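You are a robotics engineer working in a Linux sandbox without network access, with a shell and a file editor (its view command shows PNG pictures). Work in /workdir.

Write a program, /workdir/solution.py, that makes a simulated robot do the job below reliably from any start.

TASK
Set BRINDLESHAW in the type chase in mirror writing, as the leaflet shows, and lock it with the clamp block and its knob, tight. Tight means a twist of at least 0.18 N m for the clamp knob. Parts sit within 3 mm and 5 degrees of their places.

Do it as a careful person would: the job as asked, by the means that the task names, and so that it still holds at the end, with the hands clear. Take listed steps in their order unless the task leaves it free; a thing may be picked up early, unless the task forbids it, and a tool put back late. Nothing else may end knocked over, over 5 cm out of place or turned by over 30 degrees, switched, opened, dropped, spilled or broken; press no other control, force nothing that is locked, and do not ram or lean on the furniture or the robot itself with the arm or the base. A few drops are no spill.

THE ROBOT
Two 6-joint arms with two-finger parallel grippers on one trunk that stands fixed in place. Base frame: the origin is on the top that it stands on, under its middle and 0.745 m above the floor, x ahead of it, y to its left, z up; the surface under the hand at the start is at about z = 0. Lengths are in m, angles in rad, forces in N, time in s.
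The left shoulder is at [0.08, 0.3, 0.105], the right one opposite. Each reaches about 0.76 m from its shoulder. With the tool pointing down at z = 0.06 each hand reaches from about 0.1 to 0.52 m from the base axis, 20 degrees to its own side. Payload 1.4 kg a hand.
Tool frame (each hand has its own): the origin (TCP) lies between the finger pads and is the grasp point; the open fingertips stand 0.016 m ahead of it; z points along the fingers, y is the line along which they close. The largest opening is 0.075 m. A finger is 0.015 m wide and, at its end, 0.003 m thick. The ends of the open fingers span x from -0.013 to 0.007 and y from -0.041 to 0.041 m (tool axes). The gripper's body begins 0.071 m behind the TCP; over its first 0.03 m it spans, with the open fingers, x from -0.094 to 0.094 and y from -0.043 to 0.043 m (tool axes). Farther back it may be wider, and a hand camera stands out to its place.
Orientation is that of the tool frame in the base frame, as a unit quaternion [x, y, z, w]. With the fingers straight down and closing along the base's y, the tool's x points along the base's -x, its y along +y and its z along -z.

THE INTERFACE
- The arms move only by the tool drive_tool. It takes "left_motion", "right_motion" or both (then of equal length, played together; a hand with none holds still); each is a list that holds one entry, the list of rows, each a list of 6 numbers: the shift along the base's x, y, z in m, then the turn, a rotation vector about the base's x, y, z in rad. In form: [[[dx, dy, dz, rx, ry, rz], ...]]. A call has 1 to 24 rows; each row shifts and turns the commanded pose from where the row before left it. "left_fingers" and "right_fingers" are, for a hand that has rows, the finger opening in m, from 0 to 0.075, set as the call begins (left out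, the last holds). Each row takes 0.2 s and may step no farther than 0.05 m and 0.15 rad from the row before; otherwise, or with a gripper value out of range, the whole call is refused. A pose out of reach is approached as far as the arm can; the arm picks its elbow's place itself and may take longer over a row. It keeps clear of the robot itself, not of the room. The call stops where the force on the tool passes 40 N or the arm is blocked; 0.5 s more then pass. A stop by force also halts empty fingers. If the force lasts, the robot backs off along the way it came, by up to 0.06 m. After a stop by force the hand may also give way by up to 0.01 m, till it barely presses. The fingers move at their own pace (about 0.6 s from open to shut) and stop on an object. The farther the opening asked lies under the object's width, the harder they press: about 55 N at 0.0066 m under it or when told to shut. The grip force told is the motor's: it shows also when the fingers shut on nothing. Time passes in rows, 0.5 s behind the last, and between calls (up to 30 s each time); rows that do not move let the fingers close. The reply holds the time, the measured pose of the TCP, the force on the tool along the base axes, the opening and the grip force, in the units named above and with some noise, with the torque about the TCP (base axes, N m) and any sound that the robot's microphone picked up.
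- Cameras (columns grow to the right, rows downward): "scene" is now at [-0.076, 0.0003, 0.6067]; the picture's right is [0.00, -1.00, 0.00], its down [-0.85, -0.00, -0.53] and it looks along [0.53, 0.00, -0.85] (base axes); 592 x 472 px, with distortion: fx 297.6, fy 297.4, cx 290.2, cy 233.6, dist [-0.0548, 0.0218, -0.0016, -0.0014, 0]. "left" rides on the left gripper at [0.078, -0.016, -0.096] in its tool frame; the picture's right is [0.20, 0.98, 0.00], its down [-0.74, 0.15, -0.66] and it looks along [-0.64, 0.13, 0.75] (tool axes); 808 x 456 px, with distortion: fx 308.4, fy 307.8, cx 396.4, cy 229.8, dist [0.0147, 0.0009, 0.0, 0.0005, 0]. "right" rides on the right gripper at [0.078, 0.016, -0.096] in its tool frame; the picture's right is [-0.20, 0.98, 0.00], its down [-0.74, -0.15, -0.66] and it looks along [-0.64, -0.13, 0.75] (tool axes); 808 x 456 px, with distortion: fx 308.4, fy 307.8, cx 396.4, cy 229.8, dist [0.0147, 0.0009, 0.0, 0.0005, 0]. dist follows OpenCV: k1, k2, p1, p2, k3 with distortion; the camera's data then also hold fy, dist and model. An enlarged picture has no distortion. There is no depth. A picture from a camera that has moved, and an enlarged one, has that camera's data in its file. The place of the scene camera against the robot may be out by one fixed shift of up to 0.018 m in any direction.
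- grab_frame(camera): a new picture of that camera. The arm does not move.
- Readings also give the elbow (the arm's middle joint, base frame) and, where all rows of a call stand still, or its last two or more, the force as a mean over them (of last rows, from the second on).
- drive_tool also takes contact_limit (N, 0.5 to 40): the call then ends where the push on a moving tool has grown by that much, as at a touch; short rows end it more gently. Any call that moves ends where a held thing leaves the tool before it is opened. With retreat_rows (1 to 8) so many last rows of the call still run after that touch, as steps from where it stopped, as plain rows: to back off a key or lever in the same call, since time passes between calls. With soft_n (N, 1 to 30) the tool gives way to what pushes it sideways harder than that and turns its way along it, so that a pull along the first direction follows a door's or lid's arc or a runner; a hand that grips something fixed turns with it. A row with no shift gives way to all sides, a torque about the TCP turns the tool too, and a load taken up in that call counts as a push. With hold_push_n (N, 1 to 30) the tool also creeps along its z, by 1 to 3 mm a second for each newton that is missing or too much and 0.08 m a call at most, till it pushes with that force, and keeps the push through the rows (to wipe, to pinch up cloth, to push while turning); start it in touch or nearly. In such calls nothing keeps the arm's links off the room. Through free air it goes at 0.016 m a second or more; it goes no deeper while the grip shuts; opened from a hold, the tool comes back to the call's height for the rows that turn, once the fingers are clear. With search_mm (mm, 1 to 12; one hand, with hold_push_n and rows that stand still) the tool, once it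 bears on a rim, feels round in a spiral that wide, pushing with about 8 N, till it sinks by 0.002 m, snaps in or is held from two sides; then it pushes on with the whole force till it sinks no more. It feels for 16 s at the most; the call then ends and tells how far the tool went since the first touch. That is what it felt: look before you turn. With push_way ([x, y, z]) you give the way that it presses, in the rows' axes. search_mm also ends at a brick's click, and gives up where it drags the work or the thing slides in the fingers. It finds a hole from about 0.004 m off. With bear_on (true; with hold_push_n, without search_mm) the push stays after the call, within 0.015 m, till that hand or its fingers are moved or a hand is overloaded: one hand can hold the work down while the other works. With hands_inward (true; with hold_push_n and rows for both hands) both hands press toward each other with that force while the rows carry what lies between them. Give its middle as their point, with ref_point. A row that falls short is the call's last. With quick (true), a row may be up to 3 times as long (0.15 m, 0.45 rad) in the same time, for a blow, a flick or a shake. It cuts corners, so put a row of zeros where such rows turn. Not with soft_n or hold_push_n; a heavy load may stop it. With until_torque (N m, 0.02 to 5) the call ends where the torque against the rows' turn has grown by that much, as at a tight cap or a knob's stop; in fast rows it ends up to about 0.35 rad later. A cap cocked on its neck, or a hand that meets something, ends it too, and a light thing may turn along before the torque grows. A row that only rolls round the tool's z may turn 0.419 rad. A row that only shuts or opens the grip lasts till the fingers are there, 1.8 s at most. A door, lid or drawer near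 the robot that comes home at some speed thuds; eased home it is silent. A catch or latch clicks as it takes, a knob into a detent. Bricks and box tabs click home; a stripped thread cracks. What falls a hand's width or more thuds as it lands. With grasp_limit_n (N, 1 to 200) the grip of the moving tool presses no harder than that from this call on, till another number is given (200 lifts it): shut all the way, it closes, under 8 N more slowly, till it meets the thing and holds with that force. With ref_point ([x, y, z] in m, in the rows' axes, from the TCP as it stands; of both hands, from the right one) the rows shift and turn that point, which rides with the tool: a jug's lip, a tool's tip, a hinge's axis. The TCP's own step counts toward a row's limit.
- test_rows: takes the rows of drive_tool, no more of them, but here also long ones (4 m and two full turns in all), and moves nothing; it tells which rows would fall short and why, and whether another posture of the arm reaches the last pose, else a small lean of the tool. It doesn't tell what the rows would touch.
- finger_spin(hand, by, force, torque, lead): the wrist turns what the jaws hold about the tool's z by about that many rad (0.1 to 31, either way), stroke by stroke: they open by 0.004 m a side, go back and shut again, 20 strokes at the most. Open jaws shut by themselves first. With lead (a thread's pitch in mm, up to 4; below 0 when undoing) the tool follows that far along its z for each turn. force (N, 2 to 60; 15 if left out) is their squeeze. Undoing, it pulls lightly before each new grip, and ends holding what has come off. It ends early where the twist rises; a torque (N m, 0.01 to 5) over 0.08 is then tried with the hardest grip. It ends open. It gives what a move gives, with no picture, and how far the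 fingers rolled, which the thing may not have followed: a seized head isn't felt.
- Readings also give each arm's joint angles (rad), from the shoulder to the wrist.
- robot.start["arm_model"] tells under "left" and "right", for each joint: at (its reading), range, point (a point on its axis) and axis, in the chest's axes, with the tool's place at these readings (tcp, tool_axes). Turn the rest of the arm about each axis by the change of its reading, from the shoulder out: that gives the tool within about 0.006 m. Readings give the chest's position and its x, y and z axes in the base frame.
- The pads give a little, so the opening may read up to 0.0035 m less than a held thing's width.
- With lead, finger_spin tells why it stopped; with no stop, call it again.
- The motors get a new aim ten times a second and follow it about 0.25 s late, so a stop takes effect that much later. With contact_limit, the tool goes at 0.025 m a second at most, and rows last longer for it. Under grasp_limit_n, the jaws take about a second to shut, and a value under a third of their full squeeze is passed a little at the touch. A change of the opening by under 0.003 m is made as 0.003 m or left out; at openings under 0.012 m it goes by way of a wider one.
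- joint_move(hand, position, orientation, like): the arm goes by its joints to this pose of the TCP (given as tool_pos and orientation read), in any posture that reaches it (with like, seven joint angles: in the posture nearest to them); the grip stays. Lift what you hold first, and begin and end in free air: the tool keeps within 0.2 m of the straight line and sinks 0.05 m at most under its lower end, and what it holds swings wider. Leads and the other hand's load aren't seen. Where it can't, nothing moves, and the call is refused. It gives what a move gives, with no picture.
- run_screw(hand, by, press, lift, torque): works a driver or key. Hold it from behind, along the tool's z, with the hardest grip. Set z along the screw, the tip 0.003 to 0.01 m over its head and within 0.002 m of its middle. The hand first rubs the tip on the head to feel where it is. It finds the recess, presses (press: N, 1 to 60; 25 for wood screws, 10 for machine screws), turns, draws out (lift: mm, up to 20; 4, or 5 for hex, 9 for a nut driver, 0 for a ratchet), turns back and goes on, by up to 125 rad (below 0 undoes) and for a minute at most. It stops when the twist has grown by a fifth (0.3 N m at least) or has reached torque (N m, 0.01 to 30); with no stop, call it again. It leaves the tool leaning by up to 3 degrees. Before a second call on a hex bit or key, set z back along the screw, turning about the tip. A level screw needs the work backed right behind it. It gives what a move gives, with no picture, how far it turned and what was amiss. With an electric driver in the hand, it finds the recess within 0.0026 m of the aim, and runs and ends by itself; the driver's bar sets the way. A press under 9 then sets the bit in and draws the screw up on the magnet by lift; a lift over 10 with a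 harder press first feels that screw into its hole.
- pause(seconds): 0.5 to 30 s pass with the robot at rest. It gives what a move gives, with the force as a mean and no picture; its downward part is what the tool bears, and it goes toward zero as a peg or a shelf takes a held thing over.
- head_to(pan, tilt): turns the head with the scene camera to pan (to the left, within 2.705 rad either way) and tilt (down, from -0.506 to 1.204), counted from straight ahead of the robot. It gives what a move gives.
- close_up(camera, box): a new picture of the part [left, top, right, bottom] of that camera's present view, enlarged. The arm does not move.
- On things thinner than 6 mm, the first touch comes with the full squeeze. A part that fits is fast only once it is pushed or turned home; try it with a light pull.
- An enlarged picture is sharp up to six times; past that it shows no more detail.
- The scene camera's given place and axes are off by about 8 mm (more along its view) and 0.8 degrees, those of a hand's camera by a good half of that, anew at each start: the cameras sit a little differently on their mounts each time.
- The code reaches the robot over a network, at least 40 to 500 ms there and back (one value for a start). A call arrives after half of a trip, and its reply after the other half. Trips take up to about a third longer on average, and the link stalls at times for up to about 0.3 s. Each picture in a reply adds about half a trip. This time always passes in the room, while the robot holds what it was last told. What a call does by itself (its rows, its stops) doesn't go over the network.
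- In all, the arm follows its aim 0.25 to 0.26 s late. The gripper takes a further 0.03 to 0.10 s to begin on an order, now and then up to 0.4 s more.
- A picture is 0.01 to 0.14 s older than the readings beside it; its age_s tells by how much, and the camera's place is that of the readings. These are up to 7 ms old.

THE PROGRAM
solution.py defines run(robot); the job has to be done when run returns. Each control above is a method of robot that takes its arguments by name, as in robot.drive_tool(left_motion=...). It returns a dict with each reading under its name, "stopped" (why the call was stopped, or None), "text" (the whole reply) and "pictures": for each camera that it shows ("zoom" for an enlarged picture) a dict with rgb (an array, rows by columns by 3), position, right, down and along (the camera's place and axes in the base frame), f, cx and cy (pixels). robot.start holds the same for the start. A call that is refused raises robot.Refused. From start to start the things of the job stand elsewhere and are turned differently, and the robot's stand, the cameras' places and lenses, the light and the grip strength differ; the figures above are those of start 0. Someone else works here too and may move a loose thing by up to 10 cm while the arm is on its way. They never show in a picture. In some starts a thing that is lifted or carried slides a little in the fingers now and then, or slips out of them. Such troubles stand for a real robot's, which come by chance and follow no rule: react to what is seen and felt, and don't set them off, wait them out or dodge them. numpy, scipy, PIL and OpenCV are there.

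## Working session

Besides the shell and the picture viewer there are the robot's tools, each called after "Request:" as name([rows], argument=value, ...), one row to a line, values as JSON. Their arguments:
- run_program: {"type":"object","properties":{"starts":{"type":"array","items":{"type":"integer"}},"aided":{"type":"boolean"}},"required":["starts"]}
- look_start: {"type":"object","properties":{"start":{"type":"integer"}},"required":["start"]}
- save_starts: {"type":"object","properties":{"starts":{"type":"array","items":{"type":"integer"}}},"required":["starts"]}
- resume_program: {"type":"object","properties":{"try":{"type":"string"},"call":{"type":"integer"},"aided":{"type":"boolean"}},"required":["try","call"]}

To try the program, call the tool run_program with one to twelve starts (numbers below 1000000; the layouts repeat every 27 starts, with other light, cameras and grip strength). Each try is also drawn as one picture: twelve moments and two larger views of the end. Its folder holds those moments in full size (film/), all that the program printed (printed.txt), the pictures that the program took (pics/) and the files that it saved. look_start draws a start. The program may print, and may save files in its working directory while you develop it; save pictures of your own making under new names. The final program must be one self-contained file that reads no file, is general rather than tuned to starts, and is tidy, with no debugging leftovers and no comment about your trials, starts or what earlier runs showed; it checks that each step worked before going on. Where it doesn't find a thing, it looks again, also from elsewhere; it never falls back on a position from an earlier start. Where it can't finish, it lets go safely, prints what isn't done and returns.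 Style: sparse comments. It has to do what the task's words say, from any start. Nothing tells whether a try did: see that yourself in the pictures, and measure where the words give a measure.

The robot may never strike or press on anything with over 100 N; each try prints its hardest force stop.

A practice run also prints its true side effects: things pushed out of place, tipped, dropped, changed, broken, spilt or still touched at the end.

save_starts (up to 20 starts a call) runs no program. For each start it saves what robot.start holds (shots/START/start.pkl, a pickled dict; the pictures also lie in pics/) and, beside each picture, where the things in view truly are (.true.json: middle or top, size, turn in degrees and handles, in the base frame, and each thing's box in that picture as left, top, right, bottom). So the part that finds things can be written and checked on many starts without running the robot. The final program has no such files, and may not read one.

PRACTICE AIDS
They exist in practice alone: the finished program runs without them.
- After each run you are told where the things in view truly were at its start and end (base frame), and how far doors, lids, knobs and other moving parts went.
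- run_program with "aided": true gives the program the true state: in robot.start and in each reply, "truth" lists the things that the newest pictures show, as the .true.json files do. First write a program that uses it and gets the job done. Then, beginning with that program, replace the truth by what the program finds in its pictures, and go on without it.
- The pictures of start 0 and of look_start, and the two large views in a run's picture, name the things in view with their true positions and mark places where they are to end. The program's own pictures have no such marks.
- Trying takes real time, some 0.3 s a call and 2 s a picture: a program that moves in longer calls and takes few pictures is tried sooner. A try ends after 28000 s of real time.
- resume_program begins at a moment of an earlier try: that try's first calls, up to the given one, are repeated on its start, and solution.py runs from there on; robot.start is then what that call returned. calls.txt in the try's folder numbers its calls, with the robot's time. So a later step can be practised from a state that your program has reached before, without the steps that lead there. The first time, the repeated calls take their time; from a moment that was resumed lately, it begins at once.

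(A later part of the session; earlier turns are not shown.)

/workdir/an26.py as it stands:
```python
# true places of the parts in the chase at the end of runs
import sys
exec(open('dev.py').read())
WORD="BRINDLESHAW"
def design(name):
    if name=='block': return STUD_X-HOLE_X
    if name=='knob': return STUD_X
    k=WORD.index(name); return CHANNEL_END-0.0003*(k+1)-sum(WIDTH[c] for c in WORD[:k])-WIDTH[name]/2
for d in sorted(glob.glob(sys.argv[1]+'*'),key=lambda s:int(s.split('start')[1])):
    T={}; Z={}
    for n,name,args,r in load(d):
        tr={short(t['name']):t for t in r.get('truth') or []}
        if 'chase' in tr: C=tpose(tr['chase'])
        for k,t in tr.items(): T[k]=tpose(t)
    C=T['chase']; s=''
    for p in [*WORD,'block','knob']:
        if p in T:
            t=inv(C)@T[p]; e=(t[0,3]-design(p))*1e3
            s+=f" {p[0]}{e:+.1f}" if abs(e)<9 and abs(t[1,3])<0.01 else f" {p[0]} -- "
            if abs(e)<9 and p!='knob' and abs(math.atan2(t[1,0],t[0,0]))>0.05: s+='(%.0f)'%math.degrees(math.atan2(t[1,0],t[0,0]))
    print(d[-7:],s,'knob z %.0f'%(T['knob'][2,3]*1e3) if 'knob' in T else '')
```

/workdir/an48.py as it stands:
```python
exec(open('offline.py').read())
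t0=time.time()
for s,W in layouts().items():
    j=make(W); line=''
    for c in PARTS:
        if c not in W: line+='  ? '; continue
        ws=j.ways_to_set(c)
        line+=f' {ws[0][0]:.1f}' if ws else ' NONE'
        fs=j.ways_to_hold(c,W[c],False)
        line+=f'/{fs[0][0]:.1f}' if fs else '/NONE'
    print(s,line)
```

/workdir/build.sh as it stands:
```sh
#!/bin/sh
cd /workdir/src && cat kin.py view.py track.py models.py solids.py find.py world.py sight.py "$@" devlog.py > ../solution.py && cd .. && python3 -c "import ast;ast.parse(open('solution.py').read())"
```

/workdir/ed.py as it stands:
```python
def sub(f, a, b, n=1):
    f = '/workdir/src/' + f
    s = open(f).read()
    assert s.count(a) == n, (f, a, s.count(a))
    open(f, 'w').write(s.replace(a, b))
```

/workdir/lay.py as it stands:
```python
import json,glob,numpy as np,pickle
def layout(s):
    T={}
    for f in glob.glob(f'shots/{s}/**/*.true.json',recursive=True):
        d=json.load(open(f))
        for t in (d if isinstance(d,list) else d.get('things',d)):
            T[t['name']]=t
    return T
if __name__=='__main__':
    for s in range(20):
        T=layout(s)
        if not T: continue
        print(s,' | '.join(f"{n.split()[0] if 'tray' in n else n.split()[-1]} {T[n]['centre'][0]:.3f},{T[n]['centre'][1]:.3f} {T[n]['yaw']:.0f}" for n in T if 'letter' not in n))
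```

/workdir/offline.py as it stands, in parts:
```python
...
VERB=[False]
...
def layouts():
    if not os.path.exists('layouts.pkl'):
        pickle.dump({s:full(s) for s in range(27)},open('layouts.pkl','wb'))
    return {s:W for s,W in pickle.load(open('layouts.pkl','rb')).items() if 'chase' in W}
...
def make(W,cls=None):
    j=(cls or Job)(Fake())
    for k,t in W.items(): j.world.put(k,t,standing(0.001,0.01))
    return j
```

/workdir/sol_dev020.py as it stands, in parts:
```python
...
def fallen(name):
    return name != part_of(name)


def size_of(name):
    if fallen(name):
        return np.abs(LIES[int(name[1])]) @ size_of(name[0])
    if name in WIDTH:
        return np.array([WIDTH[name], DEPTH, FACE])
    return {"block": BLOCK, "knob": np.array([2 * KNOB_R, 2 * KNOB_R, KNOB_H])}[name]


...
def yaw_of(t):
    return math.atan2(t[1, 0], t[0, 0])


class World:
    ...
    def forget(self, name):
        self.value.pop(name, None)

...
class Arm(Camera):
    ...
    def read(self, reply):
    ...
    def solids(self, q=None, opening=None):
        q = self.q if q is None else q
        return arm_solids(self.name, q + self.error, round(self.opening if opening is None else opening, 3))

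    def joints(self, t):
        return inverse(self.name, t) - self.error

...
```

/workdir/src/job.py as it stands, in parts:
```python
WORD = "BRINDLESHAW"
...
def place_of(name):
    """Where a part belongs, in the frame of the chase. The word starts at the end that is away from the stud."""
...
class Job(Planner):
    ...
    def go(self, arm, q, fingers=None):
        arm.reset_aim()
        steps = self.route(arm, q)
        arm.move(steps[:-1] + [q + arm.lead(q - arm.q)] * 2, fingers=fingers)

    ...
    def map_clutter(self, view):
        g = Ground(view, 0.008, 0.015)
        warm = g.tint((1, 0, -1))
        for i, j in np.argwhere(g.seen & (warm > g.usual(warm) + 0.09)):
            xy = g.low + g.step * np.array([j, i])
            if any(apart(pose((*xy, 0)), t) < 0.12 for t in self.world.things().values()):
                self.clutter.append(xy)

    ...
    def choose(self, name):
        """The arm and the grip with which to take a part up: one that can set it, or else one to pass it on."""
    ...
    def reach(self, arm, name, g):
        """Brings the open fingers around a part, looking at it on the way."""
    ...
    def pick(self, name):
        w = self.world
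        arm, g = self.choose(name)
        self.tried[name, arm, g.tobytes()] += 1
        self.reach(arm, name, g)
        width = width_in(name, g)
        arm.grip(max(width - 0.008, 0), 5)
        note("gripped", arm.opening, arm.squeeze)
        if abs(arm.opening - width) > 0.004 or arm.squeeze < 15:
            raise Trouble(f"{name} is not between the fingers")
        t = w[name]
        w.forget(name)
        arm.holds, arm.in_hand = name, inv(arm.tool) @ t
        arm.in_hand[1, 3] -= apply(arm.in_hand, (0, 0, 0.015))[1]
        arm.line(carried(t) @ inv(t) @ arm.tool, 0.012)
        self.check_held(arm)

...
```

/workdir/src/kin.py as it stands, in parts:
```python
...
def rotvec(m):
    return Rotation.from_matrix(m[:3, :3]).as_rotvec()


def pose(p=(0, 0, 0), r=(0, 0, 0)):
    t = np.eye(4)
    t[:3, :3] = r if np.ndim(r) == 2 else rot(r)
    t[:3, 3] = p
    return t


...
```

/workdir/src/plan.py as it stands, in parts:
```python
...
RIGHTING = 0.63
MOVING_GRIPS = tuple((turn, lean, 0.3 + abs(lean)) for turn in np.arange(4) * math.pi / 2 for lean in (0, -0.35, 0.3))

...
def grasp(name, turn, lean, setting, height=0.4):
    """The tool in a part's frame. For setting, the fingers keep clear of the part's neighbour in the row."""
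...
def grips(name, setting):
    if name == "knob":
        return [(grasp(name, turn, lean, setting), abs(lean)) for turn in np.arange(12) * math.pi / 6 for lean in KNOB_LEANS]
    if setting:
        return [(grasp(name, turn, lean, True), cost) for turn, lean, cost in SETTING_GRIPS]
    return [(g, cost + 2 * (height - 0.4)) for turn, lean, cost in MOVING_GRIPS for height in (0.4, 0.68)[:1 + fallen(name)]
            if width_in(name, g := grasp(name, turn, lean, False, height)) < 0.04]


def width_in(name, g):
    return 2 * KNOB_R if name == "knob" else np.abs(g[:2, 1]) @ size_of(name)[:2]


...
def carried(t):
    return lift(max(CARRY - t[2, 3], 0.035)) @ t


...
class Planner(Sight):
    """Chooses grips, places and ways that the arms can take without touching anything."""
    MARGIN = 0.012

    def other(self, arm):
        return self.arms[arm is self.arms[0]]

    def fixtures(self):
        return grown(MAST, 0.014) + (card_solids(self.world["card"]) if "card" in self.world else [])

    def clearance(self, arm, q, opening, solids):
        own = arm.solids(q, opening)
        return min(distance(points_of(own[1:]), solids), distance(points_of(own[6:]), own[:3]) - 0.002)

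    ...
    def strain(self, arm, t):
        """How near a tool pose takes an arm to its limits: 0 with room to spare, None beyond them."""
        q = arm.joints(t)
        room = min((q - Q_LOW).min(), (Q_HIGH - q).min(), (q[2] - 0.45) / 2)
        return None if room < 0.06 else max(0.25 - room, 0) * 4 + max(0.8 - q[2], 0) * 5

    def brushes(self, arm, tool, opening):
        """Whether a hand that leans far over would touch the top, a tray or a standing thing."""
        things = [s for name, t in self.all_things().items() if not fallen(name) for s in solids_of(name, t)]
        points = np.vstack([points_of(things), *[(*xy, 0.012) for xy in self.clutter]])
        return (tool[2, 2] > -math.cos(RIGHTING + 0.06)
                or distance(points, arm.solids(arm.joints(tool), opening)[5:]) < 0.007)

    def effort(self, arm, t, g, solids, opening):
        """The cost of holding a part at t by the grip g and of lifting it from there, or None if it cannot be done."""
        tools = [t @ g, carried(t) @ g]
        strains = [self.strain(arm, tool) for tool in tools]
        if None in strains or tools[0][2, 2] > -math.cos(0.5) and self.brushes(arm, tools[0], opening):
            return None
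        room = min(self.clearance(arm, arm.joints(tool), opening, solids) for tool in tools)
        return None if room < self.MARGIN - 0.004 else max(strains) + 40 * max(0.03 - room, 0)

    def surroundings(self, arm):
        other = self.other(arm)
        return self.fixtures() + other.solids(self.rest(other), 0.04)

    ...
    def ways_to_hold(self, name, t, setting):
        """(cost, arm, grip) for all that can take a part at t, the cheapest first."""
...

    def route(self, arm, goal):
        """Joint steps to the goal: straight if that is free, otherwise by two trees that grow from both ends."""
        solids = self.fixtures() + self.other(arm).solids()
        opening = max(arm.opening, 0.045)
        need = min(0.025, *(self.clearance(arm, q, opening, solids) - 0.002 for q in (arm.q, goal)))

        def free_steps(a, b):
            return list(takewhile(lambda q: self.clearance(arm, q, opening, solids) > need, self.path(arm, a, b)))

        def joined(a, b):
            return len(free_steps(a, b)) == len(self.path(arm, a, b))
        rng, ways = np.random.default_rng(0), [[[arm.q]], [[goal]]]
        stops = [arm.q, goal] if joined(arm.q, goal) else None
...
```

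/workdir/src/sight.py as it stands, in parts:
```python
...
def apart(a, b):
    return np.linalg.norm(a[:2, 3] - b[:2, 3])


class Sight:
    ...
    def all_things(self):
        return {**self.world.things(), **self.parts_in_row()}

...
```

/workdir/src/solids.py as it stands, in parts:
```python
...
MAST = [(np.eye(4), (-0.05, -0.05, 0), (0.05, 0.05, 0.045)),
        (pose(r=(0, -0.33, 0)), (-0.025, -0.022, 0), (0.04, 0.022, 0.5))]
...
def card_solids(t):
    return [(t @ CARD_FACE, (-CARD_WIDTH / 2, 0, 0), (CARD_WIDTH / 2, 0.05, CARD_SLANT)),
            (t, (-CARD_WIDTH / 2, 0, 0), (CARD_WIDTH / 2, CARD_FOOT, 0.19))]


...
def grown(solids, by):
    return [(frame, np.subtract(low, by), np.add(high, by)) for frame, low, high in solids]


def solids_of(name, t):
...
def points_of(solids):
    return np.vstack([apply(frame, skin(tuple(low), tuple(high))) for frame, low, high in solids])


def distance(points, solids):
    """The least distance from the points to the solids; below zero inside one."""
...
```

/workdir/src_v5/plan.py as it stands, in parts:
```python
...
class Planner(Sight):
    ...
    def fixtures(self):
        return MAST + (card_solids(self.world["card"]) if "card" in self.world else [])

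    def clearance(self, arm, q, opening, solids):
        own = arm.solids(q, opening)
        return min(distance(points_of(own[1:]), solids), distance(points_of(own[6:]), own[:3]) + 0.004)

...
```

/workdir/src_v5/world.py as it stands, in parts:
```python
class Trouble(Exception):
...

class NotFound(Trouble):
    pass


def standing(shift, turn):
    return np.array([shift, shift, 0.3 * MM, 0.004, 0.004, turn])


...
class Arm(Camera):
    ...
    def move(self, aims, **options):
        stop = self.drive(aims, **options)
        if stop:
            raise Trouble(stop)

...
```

```bash
cd /workdir && python3 - <<'E'
from ed import sub
sub('plan.py','return grown(MAST, 0.014) + (card','return MAST + (card')
sub('plan.py','own[:3]) - 0.002)','own[:3]) + 0.004)')
sub('plan.py','return None if room < self.MARGIN - 0.004 else max(strains) + 40 * max(0.03 - room, 0)','return None if room < 0.008 else max(strains) + 25 * max(0.045 - room, 0)')
sub('plan.py','''    MARGIN = 0.012

''','''
''')
sub('world.py','''class NotFound(Trouble):
    pass
''','''class NotFound(Trouble):
    pass


class Stopped(Trouble):
    pass
''')
sub('world.py','raise Trouble(stop)','raise Stopped(stop)')
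sub('job.py','''        self.tried[name, arm, g.tobytes()] += 1
        self.reach(arm, name, g)
''','''        way = name, arm, g.tobytes()
        self.tried[way] += 1
        try:
            self.reach(arm, name, g)
        except Stopped:
            self.tried[way] += 5
            raise
''')
E
grep -n MARGIN src/*.py; OMP_NUM_THREADS=1 python3 an48.py
```

```text
0  0.0/0.4 0.0/0.3 0.0/0.3 0.0/0.4 0.1/0.3 0.1/0.3 0.1/0.3 0.1/0.3 0.1/0.3 0.3/0.3 0.3/0.3 1.7/0.6 1.1/0.0
1  0.6/0.4 0.6/0.3 0.6/0.3 0.6/0.3 0.6/0.3 0.5/0.3 0.4/0.3 0.3/0.3 0.2/0.3 0.0/0.3 0.0/0.3 0.0/0.5 0.2/0.0
2  0.6/0.3 0.6/0.5 0.6/0.3 0.6/0.3 0.6/0.3 0.6/0.3 0.6/0.3 0.6/0.3 0.6/0.3 0.6/0.3 0.6/0.3 0.3/NONE 0.2/0.0
3  0.0/0.3 0.0/0.3 0.0/0.3 0.0/0.3 0.0/0.3 0.0/0.3 0.0/0.3 0.0/0.3 0.0/0.3 0.0/0.3 0.0/0.3 0.1/0.3 0.2/0.0
4  0.0/0.3 0.0/0.3 0.0/0.5 0.0/0.3 0.0/0.4 0.0/0.3 0.0/0.3 0.0/0.6 0.0/0.3 0.0/0.3 0.1/0.3 0.1/0.3 0.2/0.0
5  1.3/0.3 0.9/0.3 0.4/0.3 0.3/0.3 0.3/0.3 0.0/0.3 0.0/0.3 0.0/0.3 0.0/0.3 0.0/0.3 0.0/0.3 0.0/0.3 0.2/1.2
6  0.9/0.3 0.6/0.3 0.5/0.3 0.3/0.3 0.0/0.3 0.0/0.3 0.0/0.3 0.0/0.3 0.0/0.3 0.0/0.3 0.0/0.3 0.0/0.3 0.2/0.5
7  0.2/0.5 0.3/0.3 0.3/0.3 0.3/0.6 0.5/0.3 0.6/0.3 0.6/0.3 0.4/0.3 0.3/0.3 0.2/0.3 0.0/0.3 0.0/0.7 0.4/0.0
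8  0.7/0.3 0.5/0.3 0.2/0.3 0.0/0.3 0.0/0.3 0.0/0.3 0.0/0.3 0.0/0.3 0.0/0.3 0.0/0.3 0.0/0.3 0.0/0.8 0.2/0.0
9  0.2/0.3 0.2/0.3 0.2/0.3 0.2/0.3 0.2/0.3 0.2/0.3 0.2/0.3 0.3/0.3 0.3/0.3 0.3/0.3 0.3/0.3 0.4/0.3 0.9/0.2
11  0.1/0.3 0.1/0.3 0.1/0.3 0.1/0.3 0.3/0.3 0.3/0.3 0.3/0.3 0.3/0.3 0.1/0.3 0.0/0.3 0.0/0.3 0.0/0.3 0.5/0.0
12  0.0/0.3 0.1/0.3 0.1/0.3 0.1/0.3 0.1/0.3 0.1/0.3 0.2/0.3 0.3/0.3 0.3/0.3 0.4/0.3 0.1/0.3 0.2/0.6 1.0/0.0
13  0.5/0.3 0.4/0.3 0.3/0.3 0.3/0.3 0.2/0.3 0.2/0.3 0.2/0.3 0.1/0.3 0.1/0.3 0.1/0.3 0.0/0.3 0.1/0.3 0.6/0.0
14  0.8/0.3 0.5/0.3 0.3/0.3 0.2/0.3 0.0/0.3 0.0/0.3 0.0/0.3 0.0/0.3 0.0/0.3 0.0/0.3 0.0/0.3 0.0/0.3 0.2/0.0
15  0.1/0.3 0.0/0.3 0.0/0.3 0.0/0.3 0.0/0.3 0.0/0.3 0.0/0.3 0.0/0.3 0.1/0.3 0.1/0.3 0.1/0.3 0.3/0.6 0.5/0.0
16  0.0/0.3 0.0/0.3 0.0/0.3 0.0/0.3 0.0/0.3 0.0/0.3 0.0/0.3 0.0/0.3 0.0/0.3 0.0/0.3 0.0/0.3 0.0/1.0 0.2/0.7
17  0.0/0.3 0.0/0.4 0.0/0.3 0.0/0.3 0.0/0.3 0.0/0.3 0.0/0.3 0.0/0.3 0.0/0.3 0.0/0.3 0.1/0.3 0.1/0.3 0.2/0.9
18  0.0/0.3 0.0/0.6 0.0/0.3 0.0/0.3 0.0/0.3 0.0/0.4 0.0/0.3 0.0/0.6 0.0/0.3 0.0/0.3 0.0/0.3 0.0/0.7 0.2/0.8
19  1.1/0.3 0.8/0.6 0.9/0.3 1.1/0.3 0.7/0.3 0.9/0.3 0.8/0.3 0.5/0.3 0.3/0.5 0.0/0.3 0.0/0.3 0.0/1.0 0.2/0.0
```

```bash
cd /workdir && cat > an49.py <<'E'
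exec(open('offline.py').read())
W=layouts()[2]; j=make(W)
for k in ('block','card','chase','knob'): print(k, W[k][:3,3], math.degrees(yaw_of(W[k])))
for arm in j.arms:
    S=j.surroundings(arm)
    for setting in (False,True):
      for g,c in grips('block',setting):
        t=W['block']; tools=[t@g,carried(t)@g]
        st=[j.strain(arm,x) for x in tools]
        if None in st: 
            if arm.name==('left' if t[1,3]>0 else 'right'): print(arm.name,setting,rotvec(g),'strain',st, arm.joints(tools[0]))
            continue
        own=[arm.solids(arm.joints(x),0.037) for x in tools]
        print(arm.name,setting,rotvec(g),np.round(st,2),'card',[round(distance(points_of(o[1:]),card_solids(W['card'])),3) for o in own],'mast',[round(distance(points_of(o[1:]),MAST),3) for o in own],'own',[round(distance(points_of(o[6:]),o[:3]),3) for o in own])
E
OMP_NUM_THREADS=1 python3 an49.py; ls runs | tail -30; ls runs/019_start2 | grep -v fit_
```

```text
block [ 0.139 -0.247  0.   ] 59.99999999999999
card [ 0.569 -0.267  0.   ] -98.0
chase [ 0.326 -0.223  0.   ] 61.0
knob [ 0.326 -0.439  0.   ] 116.00000000000001
right False [3.142 0.    0.   ] strain [None, None] [ 0.31  -0.931  2.725  1.296  1.553  2.396]
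right False [ 3.094 -0.    -0.547] strain [None, None] [ 0.675 -0.505  2.58   1.341  1.681  2.782]
right False [3.106 0.    0.469] strain [np.float64(0.24105532260046392), None] [-0.568 -1.058  2.818  1.345  1.254  1.515]
right False [0.    3.142 0.   ] [0 0] card [np.float64(0.268), np.float64(0.285)] mast [np.float64(0.141), np.float64(0.156)] own [np.float64(-0.036), np.float64(-0.027)]
right False [0.    2.792 0.   ] [0 0] card [np.float64(0.279), np.float64(0.299)] mast [np.float64(0.153), np.float64(0.173)] own [np.float64(-0.039), np.float64(-0.028)]
right False [-0.    -2.842 -0.   ] [0.   0.16] card [np.float64(0.257), np.float64(0.274)] mast [np.float64(0.133), np.float64(0.146)] own [np.float64(-0.032), np.float64(-0.026)]
right True [3.142 0.    0.   ] strain [None, None] [ 0.292 -0.939  2.711  1.316  1.553  2.377]
right True [ 3.129 -0.    -0.282] strain [None, None] [ 0.544 -0.724  2.64   1.33   1.641  2.637]
right True [3.126 0.    0.314] strain [np.float64(0.24355820265051964), None] [-0.277 -1.078  2.773  1.346  1.359  1.813]
right True [ 3.094 -0.    -0.547] strain [None, None] [ 0.675 -0.51   2.568  1.358  1.681  2.782]
right True [0.    2.792 0.   ] [0 0] card [np.float64(0.28), np.float64(0.301)] mast [np.float64(0.154), np.float64(0.175)] own [np.float64(-0.036), np.float64(-0.027)]
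right True [0.    2.942 0.   ] [0 0] card [np.float64(0.275), np.float64(0.294)] mast [np.float64(0.148), np.float64(0.167)] own [np.float64(-0.032), np.float64(-0.021)]
016_start0
016_start1
016_start11
016_start12
016_start2
016_start3
016_start4
016_start5
016_start6
016_start7
016_start8
016_start9
017_start1
017_start5
017_start7
018_start1
018_start6
019_start1
019_start2
019_start5
019_start6
020_start13
020_start14
020_start15
020_start16
020_start17
020_start18
020_start6
020_start9
021_start0
calls.txt
film
film.png
log.pkl
notes.txt
pics
printed.txt
solution.py
```

```bash
cd /workdir && for d in runs/*_start2; do echo $d; grep -h "block" $d/notes.txt | grep -v "follow\|verify\|held" | head -8 | cut -c1-150; done; ls shots/2/ shots/2/pics 2>/dev/null
```

```text
runs/016_start2
7 NEW block
7    truth block [ 9.5  5.4 -0.1  0.9] 
runs/019_start2
7 NEW block
7    truth block [10.6  5.7 -0.1  0.8] 
shots/2/:
pics
start.pkl

shots/2/pics:
000_left.json
000_left.png
000_left.true.json
000_right.json
000_right.png
000_right.true.json
000_scene.json
000_scene.png
000_scene.true.json
```

Request:
look_start(start=2)

```text
t: 0.0
left_tool_pos: [0.3984, 0.2948, 0.1132]
left_orientation: [-0.001, 1.0, -0.004, -0.006]
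left_force: [-0.4, -0.1, 0.3]
left_ft_torque: [0.0, -0.03, 0.03]
left_gripper_width: 0.075
left_grip_force: 0.1
left_joint angles: [0.009, 0.443, 0.0, 1.332, 1.379, 1.562, 0.01]
left_elbow: [0.1929, 0.299, 0.3439]
right_tool_pos: [0.3956, -0.2955, 0.1201]
right_orientation: [0.003, 1.0, 0.003, -0.018]
right_force: [-0.2, 0.1, 0.1]
right_ft_torque: [-0.02, -0.01, -0.02]
right_gripper_width: 0.075
right_grip_force: 0.1
right_joint angles: [0.009, 0.457, 0.0, 1.286, 1.435, 1.566, 0.012]
right_elbow: [0.1969, -0.2989, 0.3419]
chest position: [0.0001, 0.0, 0.1049]
chest axes: [[1.0, 0.0, 0.0], [0.0, 1.0, 0.0], [0.0, 0.0, 1.0]]
head pan, tilt: [-0.557, 1.056]
pictures: runs/022_start2/pics/000_scene.png, runs/022_start2/pics/000_right.png, runs/022_start2/pics/000_left.png
```

View /workdir/runs/022_start2/pics/000_scene.png

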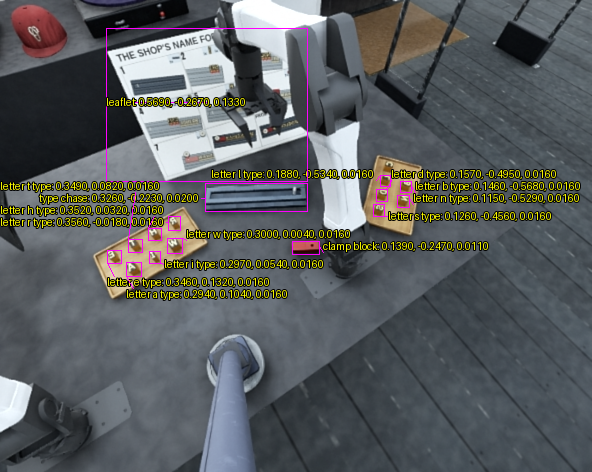

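```bash
cd /workdir && cat > an50.py <<'E'
exec(open('offline.py').read())
W=layouts()[2]; j=make(W)
for arm in j.arms:
    S=j.surroundings(arm)
    for turn in np.arange(4)*math.pi/2:
      for lean in (-0.7,-0.6,-0.5,-0.35,0,0.3,0.45,0.6,0.7):
        for dx in (0,-0.02,0.02) if abs(math.cos(turn))>0.5 else (0,):
            g=pose((dx,0,0))@grasp('block',turn,lean,False)
            t=W['block']; tools=[t@g,carried(t)@g]
            st=[j.strain(arm,x) for x in tools]
            if None in st: continue
            op=min(width_in('block',g)+0.016,0.075)
            own=[arm.solids(arm.joints(x),op) for x in tools]
            room=min(j.clearance(arm,arm.joints(x),op,S) for x in tools)
            if room>-0.005: print(arm.name,round(turn,2),lean,dx,np.round(st,2),round(room,3),'own',[round(float(distance(points_of(o[6:]),o[:3])),3) for o in own], arm.joints(tools[0]), j.brushes(arm,tools[0],op))
E
OMP_NUM_THREADS=1 python3 an50.py
```

```text
left 0.0 -0.7 0 [0 0] 0.012 own [0.243, 0.222] [ 1.338  0.782  1.199  0.562  1.091 -0.633] True
left 0.0 -0.7 0.02 [0 0] 0.03 own [0.249, 0.228] [ 1.309  0.723  1.3    0.533  1.076 -0.661] True
left 0.0 -0.6 0 [0.   0.31] 0.002 own [0.225, 0.199] [ 1.36   0.857  1.026  0.74   1.162 -0.648] True
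left 0.0 -0.6 0.02 [0 0] 0.02 own [0.232, 0.209] [ 1.333  0.788  1.148  0.697  1.149 -0.675] True
left 0.0 -0.5 0.02 [0.   0.96] 0.011 own [0.213, 0.171] [ 1.356  0.872  0.968  0.868  1.221 -0.683] True
right 3.14 0.6 0.02 [0.   0.52] -0.001 own [-0.005, -0.005] [ 0.876  0.233  2.264  1.185  1.655 -0.149] True
right 3.14 0.7 0.02 [0.   0.66] 0.001 own [0.001, -0.003] [ 0.884  0.338  2.215  1.229  1.664 -0.132] True
```

```bash
cd /workdir && python3 - <<'E'
from ed import sub
sub('plan.py','''MOVING_GRIPS = tuple((turn, lean, 0.3 + abs(lean)) for turn in np.arange(4) * math.pi / 2 for lean in (0, -0.35, 0.3))''',
'''MOVING_GRIPS = tuple((turn, lean, cost) for turn in np.arange(4) * math.pi / 2
                     for lean, cost in ((0, 0.3), (-0.35, 0.65), (0.3, 0.6), (-0.58, 1.5)))''')
sub('plan.py','''    return [(g, cost + 2 * (height - 0.4)) for turn, lean, cost in MOVING_GRIPS for height in (0.4, 0.68)[:1 + fallen(name)]
            if width_in(name, g := grasp(name, turn, lean, False, height)) < 0.04]''',
'''    found = [(g, cost + 2 * (height - 0.4)) for turn, lean, cost in MOVING_GRIPS for height in (0.4, 0.68)[:1 + fallen(name)]
             if width_in(name, g := grasp(name, turn, lean, False, height)) < 0.04]
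    ends = (-0.019, 0.019) if size_of(name)[0] > 0.05 else ()
    return found + [(pose((x, 0, 0)) @ g, cost + 0.5) for g, cost in found for x in ends]''')
sub('plan.py','''    def brushes(self, arm, tool, opening):
        """Whether a hand that leans far over would touch the top, a tray or a standing thing."""
        things = [s for name, t in self.all_things().items() if not fallen(name) for s in solids_of(name, t)]
        points = np.vstack([points_of(things), *[(*xy, 0.012) for xy in self.clutter]])
''','''    def brushes(self, arm, t, tool, opening):
        """Whether a hand that leans far over to the part at t would touch the top, a tray or another thing."""
        things = [s for name, there in self.all_things().items() if apart(t, there) > 0.008 for s in solids_of(name, there)]
        points = np.vstack([points_of(things), *[(*xy, 0.012) for xy in self.clutter]])
''')
sub('plan.py','self.brushes(arm, tools[0], opening)','self.brushes(arm, t, tools[0], opening)')
sub('job.py','''            if any(apart(pose((*xy, 0)), t) < 0.12 for t in self.world.things().values()):
                self.clutter.append(xy)''','''            away = {name: apart(pose((*xy, 0)), t) for name, t in self.world.things().items()}
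            if min(away.values(), default=1) < 0.12 and away.get("block", 1) > 0.05:
                self.clutter.append(xy)''')
E
cat > an51.py <<'E'
exec(open('offline.py').read())
VERB[0]=True
W=layouts()[2]; j=make(W)
for c in WORD: j.world.forget(c); j.row[c]=place_of(c)
t0=time.time()
print([(round(c,2),a.name) for c,a,g in j.ways_to_hold('block',W['block'],False)])
arm,g=j.choose('block'); print(time.time()-t0)
st=j.route(arm,arm.joints(carried(W['block'])@g)); print(time.time()-t0)
E
OMP_NUM_THREADS=1 python3 an51.py
```

```text
[(np.float64(2.78), 'left')]
    relay block left 2.78 [ 3.01  -0.    -0.898] 0.41 [ 200. -220.]
0.45418882369995117
    route left 0 19 -0.016
0.54833984375
```

```bash
cd /workdir && python3 - <<'E'
from ed import sub
sub('plan.py','def route(self, arm, goal):','def route(self, arm, goal, opening):')
sub('plan.py','''        opening = max(arm.opening, 0.045)
''','')
sub('job.py','steps = self.route(arm, q)','steps = self.route(arm, q, max(fingers or arm.opening, 0.04))')
E
sed -i 's/^st=j.route.*/j.arms[1].q=j.rest(j.arms[1]); st=j.route(arm,arm.joints(carried(W["block"])@g),0.045); print(time.time()-t0)/' an51.py; OMP_NUM_THREADS=1 python3 an51.py; ./build.sh plan.py job.py
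```

```text
[(np.float64(2.78), 'left')]
    relay block left 2.78 [ 3.01  -0.    -0.898] 0.41 [ 200. -220.]
0.48592615127563477
    route left 0 19 0.016
0.5446991920471191
```

Request:
run_program(starts=[2,9,13,17], aided=true)

```text
start 2: the program ran to its end; ended at 1774 s after 924 calls; force stops 0; side effects: none; picture: runs/023_start2/film.png
truly, at the start (base frame, m): type chase middle [0.326, -0.223, 0.02], turned 61.0 degrees; letter b type middle [0.146, -0.568, 0.016], turned -51.0 degrees; letter r type middle [0.356, -0.018, 0.016], turned -86.0 degrees; letter i type middle [0.297, 0.054, 0.016], turned -86.0 degrees; letter n type middle [0.115, -0.529, 0.016], turned -51.0 degrees; letter d type middle [0.157, -0.495, 0.016], turned -51.0 degrees; letter l type middle [0.188, -0.534, 0.016], turned -51.0 degrees; letter e type middle [0.346, 0.132, 0.016], turned -86.0 degrees; letter s type middle [0.126, -0.456, 0.016], turned -51.0 degrees; letter h type middle [0.352, 0.032, 0.016], turned -86.0 degrees; letter a type middle [0.294, 0.104, 0.016], turned -86.0 degrees; letter w type middle [0.3, 0.004, 0.016], turned -86.0 degrees; clamp block middle [0.139, -0.247, 0.011], turned 60.0 degrees; clamp knob middle [0.326, -0.439, 0.009], turned 116.0 degrees; leaflet middle [0.569, -0.267, 0.133], turned -98.0 degrees; letter t type middle [0.349, 0.082, 0.016], turned -86.0 degrees
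truly, at the end (base frame, m): type chase middle [0.326, -0.223, 0.02], turned 61.0 degrees; letter b type middle [0.377, -0.13, 0.024], turned 60.0 degrees; letter r type middle [0.37, -0.143, 0.024], turned 60.0 degrees; letter i type middle [0.364, -0.154, 0.024], turned 60.0 degrees; letter n type middle [0.358, -0.165, 0.024], turned 60.0 degrees; letter d type middle [0.35, -0.178, 0.024], turned 60.0 degrees; letter l type middle [0.344, -0.191, 0.024], turned 60.0 degrees; letter e type middle [0.337, -0.202, 0.024], turned 60.0 degrees; letter s type middle [0.331, -0.214, 0.024], turned 60.0 degrees; letter h type middle [0.324, -0.227, 0.024], turned 60.0 degrees; letter a type middle [0.316, -0.242, 0.024], turned 61.0 degrees; letter w type middle [0.306, -0.259, 0.024], turned 61.0 degrees; clamp block middle [0.286, -0.295, 0.022], turned 61.0 degrees; clamp knob middle [0.28, -0.308, 0.042], turned 99.0 degrees; right type tray middle [0.152, -0.532, 0.006], turned -51.0 degrees; letter c type middle [0.22, -0.574, 0.016], turned -51.0 degrees
BRINDLESHAW is set and the knob is tight.
real seconds 1402 cpu 76 calls 924 troubles at [392, 712]

start 9: the program ran to its end; ended at 1488 s after 1035 calls; force stops 0; side effects: none; picture: runs/023_start9/film.png
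truly, at the start (base frame, m): type chase middle [0.42, -0.113, 0.02], turned -91.0 degrees; letter b type middle [0.22, -0.542, 0.016], turned -63.0 degrees; letter r type middle [0.18, -0.076, 0.016], turned -113.0 degrees; letter i type middle [0.16, 0.014, 0.016], turned -113.0 degrees; letter n type middle [0.197, -0.498, 0.016], turned -63.0 degrees; letter l type middle [0.268, -0.518, 0.016], turned -63.0 degrees; letter e type middle [0.24, 0.061, 0.016], turned -113.0 degrees; letter h type middle [0.2, -0.031, 0.016], turned -113.0 degrees; letter a type middle [0.18, 0.06, 0.016], turned -113.0 degrees; letter w type middle [0.141, -0.032, 0.016], turned -113.0 degrees; clamp block middle [0.323, -0.163, 0.011], turned -168.0 degrees; clamp knob middle [0.41, -0.343, 0.009], turned -68.0 degrees; leaflet middle [0.573, -0.171, 0.133], turned -89.0 degrees; right type tray middle [0.233, -0.508, 0.006], turned -63.0 degrees; letter c type middle [0.29, -0.563, 0.016], turned -63.0 degrees; letter t type middle [0.22, 0.015, 0.016], turned -113.0 degrees
truly, at the end (base frame, m): type chase middle [0.42, -0.113, 0.02], turned -91.0 degrees; letter b type middle [0.418, -0.219, 0.024], turned -91.0 degrees; letter r type middle [0.418, -0.205, 0.024], turned -91.0 degrees; letter i type middle [0.418, -0.193, 0.024], turned -91.0 degrees; letter n type middle [0.419, -0.18, 0.024], turned -91.0 degrees; letter d type middle [0.419, -0.165, 0.024], turned -91.0 degrees; letter l type middle [0.419, -0.151, 0.024], turned -91.0 degrees; letter e type middle [0.42, -0.138, 0.024], turned -91.0 degrees; letter s type middle [0.419, -0.124, 0.024], turned -91.0 degrees; letter h type middle [0.42, -0.109, 0.024], turned -91.0 degrees; letter a type middle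 [0.42, -0.093, 0.024], turned -91.0 degrees; letter w type middle [0.42, -0.074, 0.024], turned -91.0 degrees; clamp block middle [0.421, -0.032, 0.023], turned -91.0 degrees; clamp knob middle [0.429, -0.009, 0.045], turned -85.0 degrees; right type tray middle [0.232, -0.508, 0.006], turned -63.0 degrees; letter c type middle [0.29, -0.563, 0.016], turned -63.0 degrees
Not done: knob (not found: knob).
real seconds 1291 cpu 108 calls 1035 troubles at [112, 628, 635, 670, 701, 864, 1026]

start 13: the program ran to its end; ended at 1301 s after 807 calls; force stops 0; side effects: none; picture: runs/023_start13/film.png
truly, at the start (base frame, m): type chase middle [0.173, 0.123, 0.02], turned -2.0 degrees; letter b type middle [0.162, -0.086, 0.016], turned -111.0 degrees; letter r type middle [0.343, 0.352, 0.016], turned -71.0 degrees; letter i type middle [0.267, 0.405, 0.016], turned -71.0 degrees; letter n type middle [0.179, -0.04, 0.016], turned -111.0 degrees; letter d type middle [0.23, -0.059, 0.016], turned -111.0 degrees; letter l type middle [0.212, -0.105, 0.016], turned -111.0 degrees; letter s type middle [0.248, -0.012, 0.016], turned -111.0 degrees; letter h type middle [0.327, 0.399, 0.016], turned -71.0 degrees; letter w type middle [0.284, 0.358, 0.016], turned -71.0 degrees; clamp block middle [0.296, 0.23, 0.011], turned 143.0 degrees; clamp knob middle [0.376, 0.059, 0.009], turned 51.0 degrees; leaflet middle [0.532, 0.305, 0.133], turned -92.0 degrees; left type tray middle [0.293, 0.414, 0.006], turned -71.0 degrees; letter t type middle [0.31, 0.447, 0.016], turned -71.0 degrees; letter c type middle [0.195, -0.152, 0.016], turned -111.0 degrees
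truly, at the end (base frame, m): type chase middle [0.173, 0.123, 0.02], turned -2.0 degrees; letter b type middle [0.279, 0.119, 0.024], turned -1.0 degrees; letter r type middle [0.264, 0.119, 0.024], turned -1.0 degrees; letter i type middle [0.252, 0.12, 0.024], turned -1.0 degrees; letter n type middle [0.24, 0.12, 0.024], turned -1.0 degrees; letter d type middle [0.224, 0.121, 0.024], turned -1.0 degrees; letter l type middle [0.21, 0.121, 0.024], turned 0.0 degrees; letter e type middle [0.197, 0.122, 0.024], turned -2.0 degrees; letter s type middle [0.183, 0.122, 0.024], turned -2.0 degrees; letter h type middle [0.168, 0.122, 0.024], turned -2.0 degrees; letter a type middle [0.152, 0.123, 0.024], turned -2.0 degrees; letter w type middle [0.133, 0.124, 0.024], turned -2.0 degrees; clamp block middle [0.092, 0.125, 0.022], turned -2.0 degrees; clamp knob middle [0.076, 0.126, 0.042], turned 152.0 degrees; letter t type middle [0.31, 0.447, 0.016], turned -71.0 degrees; left type tray middle [0.293, 0.414, 0.006], turned -71.0 degrees
BRINDLESHAW is set and the knob is tight.
real seconds 1174 cpu 70 calls 807 troubles at [548]

start 17: the program ran to its end; ended at 1238 s after 735 calls; force stops 0; side effects: none; picture: runs/023_start17/film.png
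truly, at the start (base frame, m): type chase middle [0.216, -0.021, 0.02], turned 109.0 degrees; letter b type middle [0.222, -0.314, 0.016], turned -99.0 degrees; letter r type middle [0.371, 0.262, 0.016], turned -74.0 degrees; letter i type middle [0.299, 0.32, 0.016], turned -74.0 degrees; letter n type middle [0.23, -0.265, 0.016], turned -99.0 degrees; letter d type middle [0.283, -0.274, 0.016], turned -99.0 degrees; letter l type middle [0.275, -0.323, 0.016], turned -99.0 degrees; letter e type middle [0.331, 0.407, 0.016], turned -74.0 degrees; letter s type middle [0.291, -0.224, 0.016], turned -99.0 degrees; letter h type middle [0.358, 0.31, 0.016], turned -74.0 degrees; letter a type middle [0.286, 0.368, 0.016], turned -74.0 degrees; letter w type middle [0.313, 0.272, 0.016], turned -74.0 degrees; clamp block middle [0.288, 0.149, 0.011], turned -152.0 degrees; clamp knob middle [0.414, -0.05, 0.009], turned 1.0 degrees; letter t type middle [0.345, 0.359, 0.016], turned -74.0 degrees; left type tray middle [0.325, 0.327, 0.006], turned -74.0 degrees
truly, at the end (base frame, m): type chase middle [0.215, -0.021, 0.02], turned 109.0 degrees; letter b type middle [0.181, 0.079, 0.024], turned 109.0 degrees; letter r type middle [0.186, 0.066, 0.024], turned 109.0 degrees; letter i type middle [0.19, 0.055, 0.024], turned 109.0 degrees; letter n type middle [0.194, 0.043, 0.024], turned 109.0 degrees; letter d type middle [0.199, 0.028, 0.024], turned 109.0 degrees; letter l type middle [0.203, 0.014, 0.024], turned 109.0 degrees; letter e type middle [0.208, 0.002, 0.024], turned 109.0 degrees; letter s type middle [0.212, -0.011, 0.024], turned 109.0 degrees; letter h type middle [0.217, -0.025, 0.024], turned 109.0 degrees; letter a type middle [0.222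, -0.04, 0.024], turned 109.0 degrees; letter w type middle [0.228, -0.058, 0.024], turned 109.0 degrees; clamp block middle [0.242, -0.098, 0.022], turned 109.0 degrees; clamp knob middle [0.246, -0.112, 0.042], turned -49.0 degrees; letter c type middle [0.267, -0.372, 0.016], turned -99.0 degrees; right type tray middle [0.253, -0.294, 0.006], turned -99.0 degrees
BRINDLESHAW is set and the knob is tight.
real seconds 1104 cpu 71 calls 735 troubles at [93]
```

```bash
cd /workdir && python3 an26.py runs/023_ 2>&1 | tail -20; grep -n "TROUBLE\|STOPPED\|FALLEN\|ASKEW\|MOVED\|WRONG" runs/023_start{2,13,17}/notes.txt | cut -d/ -f2- | cut -c1-190; awk '$1>=600 && $1<=715' runs/023_start9/notes.txt | cut -c1-190 | head -120
```

```text
_start2  B-0.2 R-0.6 I-0.8 N-0.4 D+0.2 L+0.2 E+0.5 S+1.1 H+1.2 A+0.8 W+0.6 b+0.1 k+0.9 knob z 33
_start9  B-0.3 R+0.1 I+0.4 N+0.4 D+1.2 L+1.5 E+1.8 S+1.8 H+1.7 A+2.2 W+2.8 b+1.4 k-6.6 knob z 27
start13  B-0.2 R-0.8 I-0.6 N+0.4 D+0.3 L+0.6 E+0.8 S+0.8 H+0.7 A+1.2 W+1.8 b+1.4 k+0.5 knob z 33
start17  B-0.6 R-0.2 I+0.4 N+0.7 D+0.8 L+0.5 E+0.8 S+1.2 H+1.2 A+2.0 W+2.6 b+0.9 k+1.4 knob z 33
023_start2/notes.txt:557:392 TROUBLE E cannot be set from here
023_start2/notes.txt:920:712 STOPPED left hand out of reach, approached as far as the arm can [ 11.4  29.3  58.9 -74.7  19.8   0.3]
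023_start2/notes.txt:921:712 TROUBLE left hand out of reach, approached as far as the arm can
023_start2/notes.txt:1015:799 STOPPED stopped in row 16 (right hand): the torque grew by the amount asked; the commanded pose is now the measured one [ -26.4 -116.9  101.6   17.5  -14.6  711
023_start13/notes.txt:158:65 MOVED 528 B
023_start13/notes.txt:201:99 MOVED 41 R
023_start13/notes.txt:778:548 TROUBLE chase is not where it was
023_start17/notes.txt:213:93 TROUBLE B cannot be set from here
600 settle [-0.2 -1.0 -3.3] [-2.0 -8.0  8.0 -8.0 -8.0 -4.4]
601 settle [-0.4 -1.2 -3.5] [-0.2 -7.3 -0.7 -2.4 -5.7 -0.4]
602 settle [-0.4  0.1 -2.5] [-1.7 -8.0  8.0 -8.0 -3.7 -1.9]
604 held block 1 0.88 84 [ 0.6  0.0  0.5  0.3 -0.6 -0.1]
604 follow chase 0.85 0.77 166 [-0.8 -0.3 -0.2  0.1  0.2 -0.0]
604    truth chase [ 0.4  8.4 -0.9  0.5] 
604 IN CHASE [ 1.5 -0.3 29.8] [3.0 1.4 0.2]
605 settle [-1.2 -0.5 -3.5] [-0.5 -7.1 -1.1 -4.0 -0.2  4.6]
606 settle [-0.1  0.4 -1.7] [-0.2 -6.9  5.1 -3.4  0.5 -2.0]
608 held block 1 0.9 84 [ 0.1 -0.0  0.0  0.1 -0.0 -0.0]
608 follow chase 0.85 0.8 172 [-0.6 -0.2 -0.1  0.1  0.2  0.1]
608    truth chase [ 0.5  8.4 -0.9  0.5] 
608 IN CHASE [ 0.3  0.0 30.1] [3.6 2.3 0.3]
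611 settle [-0.4 -0.1 -0.9] [ 0.8 -3.1  1.9 -3.1  2.4 -0.7]
613 held block 1 0.87 86 [-0.0 -0.0 -0.0 -0.0 -0.0  0.0]
613 follow chase 0.86 0.77 165 [-0.5  0.0 -0.4  0.1  0.1  0.1]
613    truth chase [ 0.5  8.4 -0.9  0.5] 
613 IN CHASE [ 2.2 -0.5 31.2] [ 4.1  1.4 -1.3]
614 settle [-0.0  0.1  0.7] [-0.8 -3.2  8.0 -7.9 -2.2  1.0]
616 held block 1 0.89 84 [-0.0 -0.0 -0.0 -0.1  0.0 -0.0]
616 follow chase 0.86 0.72 169 [ 0.2 -0.3 -0.2  0.1  0.0 -0.1]
616    truth chase [ 0.5  8.4 -0.9  0.5] 
616 IN CHASE [ 1.4  0.1 32.7] [3.0 1.9 0.0]
618 block down [-80.8  -0.3  13.6]
624 follow chase 0.81 0.83 242 [ 1.0  0.2 -1.0 -0.1 -0.1 -0.1]
624    truth chase [ 0.5  8.4 -0.9  0.5] 
624 follow block 0.96 0.87 67 [ 0.6  0.0  1.7 -0.1  0.8  0.3]
624    truth block [1.2 8.0 0.8 0.7] 
624 SET block [ 2.1 -0.2  1.1  0.4  0.1  0.2]
624 direct knob right 0.86 [0.0 2.8 0.0]
624 route right 0 14 0.025
626 follow knob 0.97 0.97 82 [-0.0 -4.5 -2.7 -0.7  0.0 -2.4]
626    truth knob [ 5.7 10.8 -1.0 60.5] 
627 settle [0.2 0.4 0.1] [-1.7  7.8 -8.0  8.0  1.1 -5.2]
628 follow knob 0.26 0.28 81 [-1.8  0.7 -1.9  0.3  0.3 -0.1]
628 TROUBLE knob is not under the hand
631 direct knob right 0.98 [-2.1  2.1  0.3]
631 route right 0 23 0.025
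633 follow knob 0.14 0.16 82 [ 0.7  2.3  0.3  0.2 -0.2  0.6]
635 verify right knob 0.85 0.84 164 [ 0.8  6.2 -2.6 -0.3  0.4 -9.8]
635 MOVED 4092 knob
635    truth knob [ 1.3  8.6 -0.1 60.4] 
635 TROUBLE knob lies elsewhere
638 direct knob right 0.95 [-0.7  2.8  0.1]
638 route right 0 19 0.025
640 follow knob 0.84 0.91 82 [ 4.3 -0.9 -0.7 -0.4  0.0 -0.0]
640    truth knob [ 2.5 12.1 -0.1 59.9] 
641 settle [-0.3  0.4 -0.7] [-0.9  8.0 -8.0  8.0  0.6 -5.2]
642 follow knob 0.96 0.97 82 [ 0.8  0.2  0.5 -0.1 -0.0 -0.0]
642    truth knob [ 2.4 12.5 -0.1 59.9] 
643 settle [-1.5  0.7  0.0] [-2.3  8.0 -8.0  6.7  1.7  2.0]
644 settle [-1.1  0.9 -0.5] [-3.7  4.8 -7.6  4.8 -1.8 -5.1]
645 follow knob 0.97 0.98 82 [-0.1 -0.2  0.1 -0.1  0.2  0.1]
645    truth knob [ 2.4 12.6 -0.1 60.0] 
646 settle [-0.4 -0.6 -0.2] [ 1.4  2.8 -4.0  2.3  0.2  3.6]
647 settle [-0.1 -0.5  0.8] [ 2.1  3.1 -0.5 -1.2  1.9  2.0]
648 follow knob 0.97 0.98 82 [ 0.4 -0.0 -0.1 -0.0 -0.1 -0.0]
648    truth knob [ 2.4 12.7 -0.1 59.9] 
649 at grasp [-0.3 -0.0 -1.0 -0.1 -0.1  0.0]
650 gripped 0.0279 50.7
652 held knob 1 0.77 69 [ 0.2  0.3  0.3  1.8  1.0 -0.1]
652 route right 0 15 0.025
655 follow chase 0.89 0.87 213 [-5.6 -1.8  1.9  0.0  0.8 -0.3]
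655    truth chase [ 0.4  8.3 -0.9  0.5] 
656 held knob 1 0.7 69 [ 0.1 -0.0 -0.0 -0.0 -0.1 -0.1]
657 settle [1.8 0.4 2.2] [ 2.4 -7.8  8.0 -8.0  0.1  1.1]
658 settle [ 1.8 -0.4  2.7] [ 2.2  0.7  8.0 -4.3 -2.4  3.4]
659 settle [0.3 0.7 0.3] [ 0.5 -1.4  3.0  0.1  2.9 -1.2]
661 held knob 1 0.69 68 [-0.2 -0.1  0.1 -0.2 -0.0  0.2]
661 follow chase 0.89 0.95 152 [-1.0  0.5  0.5  0.1  0.5 -0.0]
661    truth chase [ 0.4  8.3 -0.9  0.5] 
661 IN CHASE [ 0.2 -0.1 10.0] [3.9 1.0 0.4]
666 SET knob [-4.9  7.3  6.2  0.3 -0.5 49.3]
666 direct knob right 1.22 [-1.4  2.5  0.2]
666 route right 0 8 0.025
668 follow knob 0.29 0.31 82 [-2.2  0.1 -1.7 -0.5  0.5 -3.7]
670 verify right knob 0.27 0.26 164 [ 2.2  0.0  1.4 -0.1  0.0 -6.8]
670 TROUBLE knob is not where it was
675 verify right knob 0.31 0.31 142 [ 0.1 -0.8 -0.2 -0.0  0.1  4.5]
684 verify scene knob 0.59 0.58 30 [-2.5  0.8 -0.6  0.1 -0.0 -3.8]
687 route right 0 23 0.025
692 verify scene knob 0.38 0.39 148 [ 7.4 -1.8  0.7 -0.1  0.2 -0.2]
693 verify scene knob 0.52 0.55 56 [-2.2  4.7 -0.9  0.1 -0.0 -4.2]
697 verify scene knob 0.42 0.43 148 [ 4.6 -1.7  2.2 -0.1  0.1  4.6]
698 verify scene knob 0.62 0.62 66 [ 3.3 -0.1 -4.7  0.1  0.5  3.7]
698 NEW knob
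698    truth knob [210.9  -6.6 -14.6  88.7] WRONG
698 route right 0 16 0.025
700 follow knob 0.4 0.41 43 [-7.4  2.1 -2.1  0.5  0.8  1.6]
701 TROUBLE knob is not where it was
712 verify scene knob 0.4 0.42 146 [ 5.4 -3.3  1.2 -0.1 -0.0  5.0]
713 verify scene knob 0.48 0.49 136 [ -0.3 -10.0  -1.3   0.1   0.1  -2.7]
```

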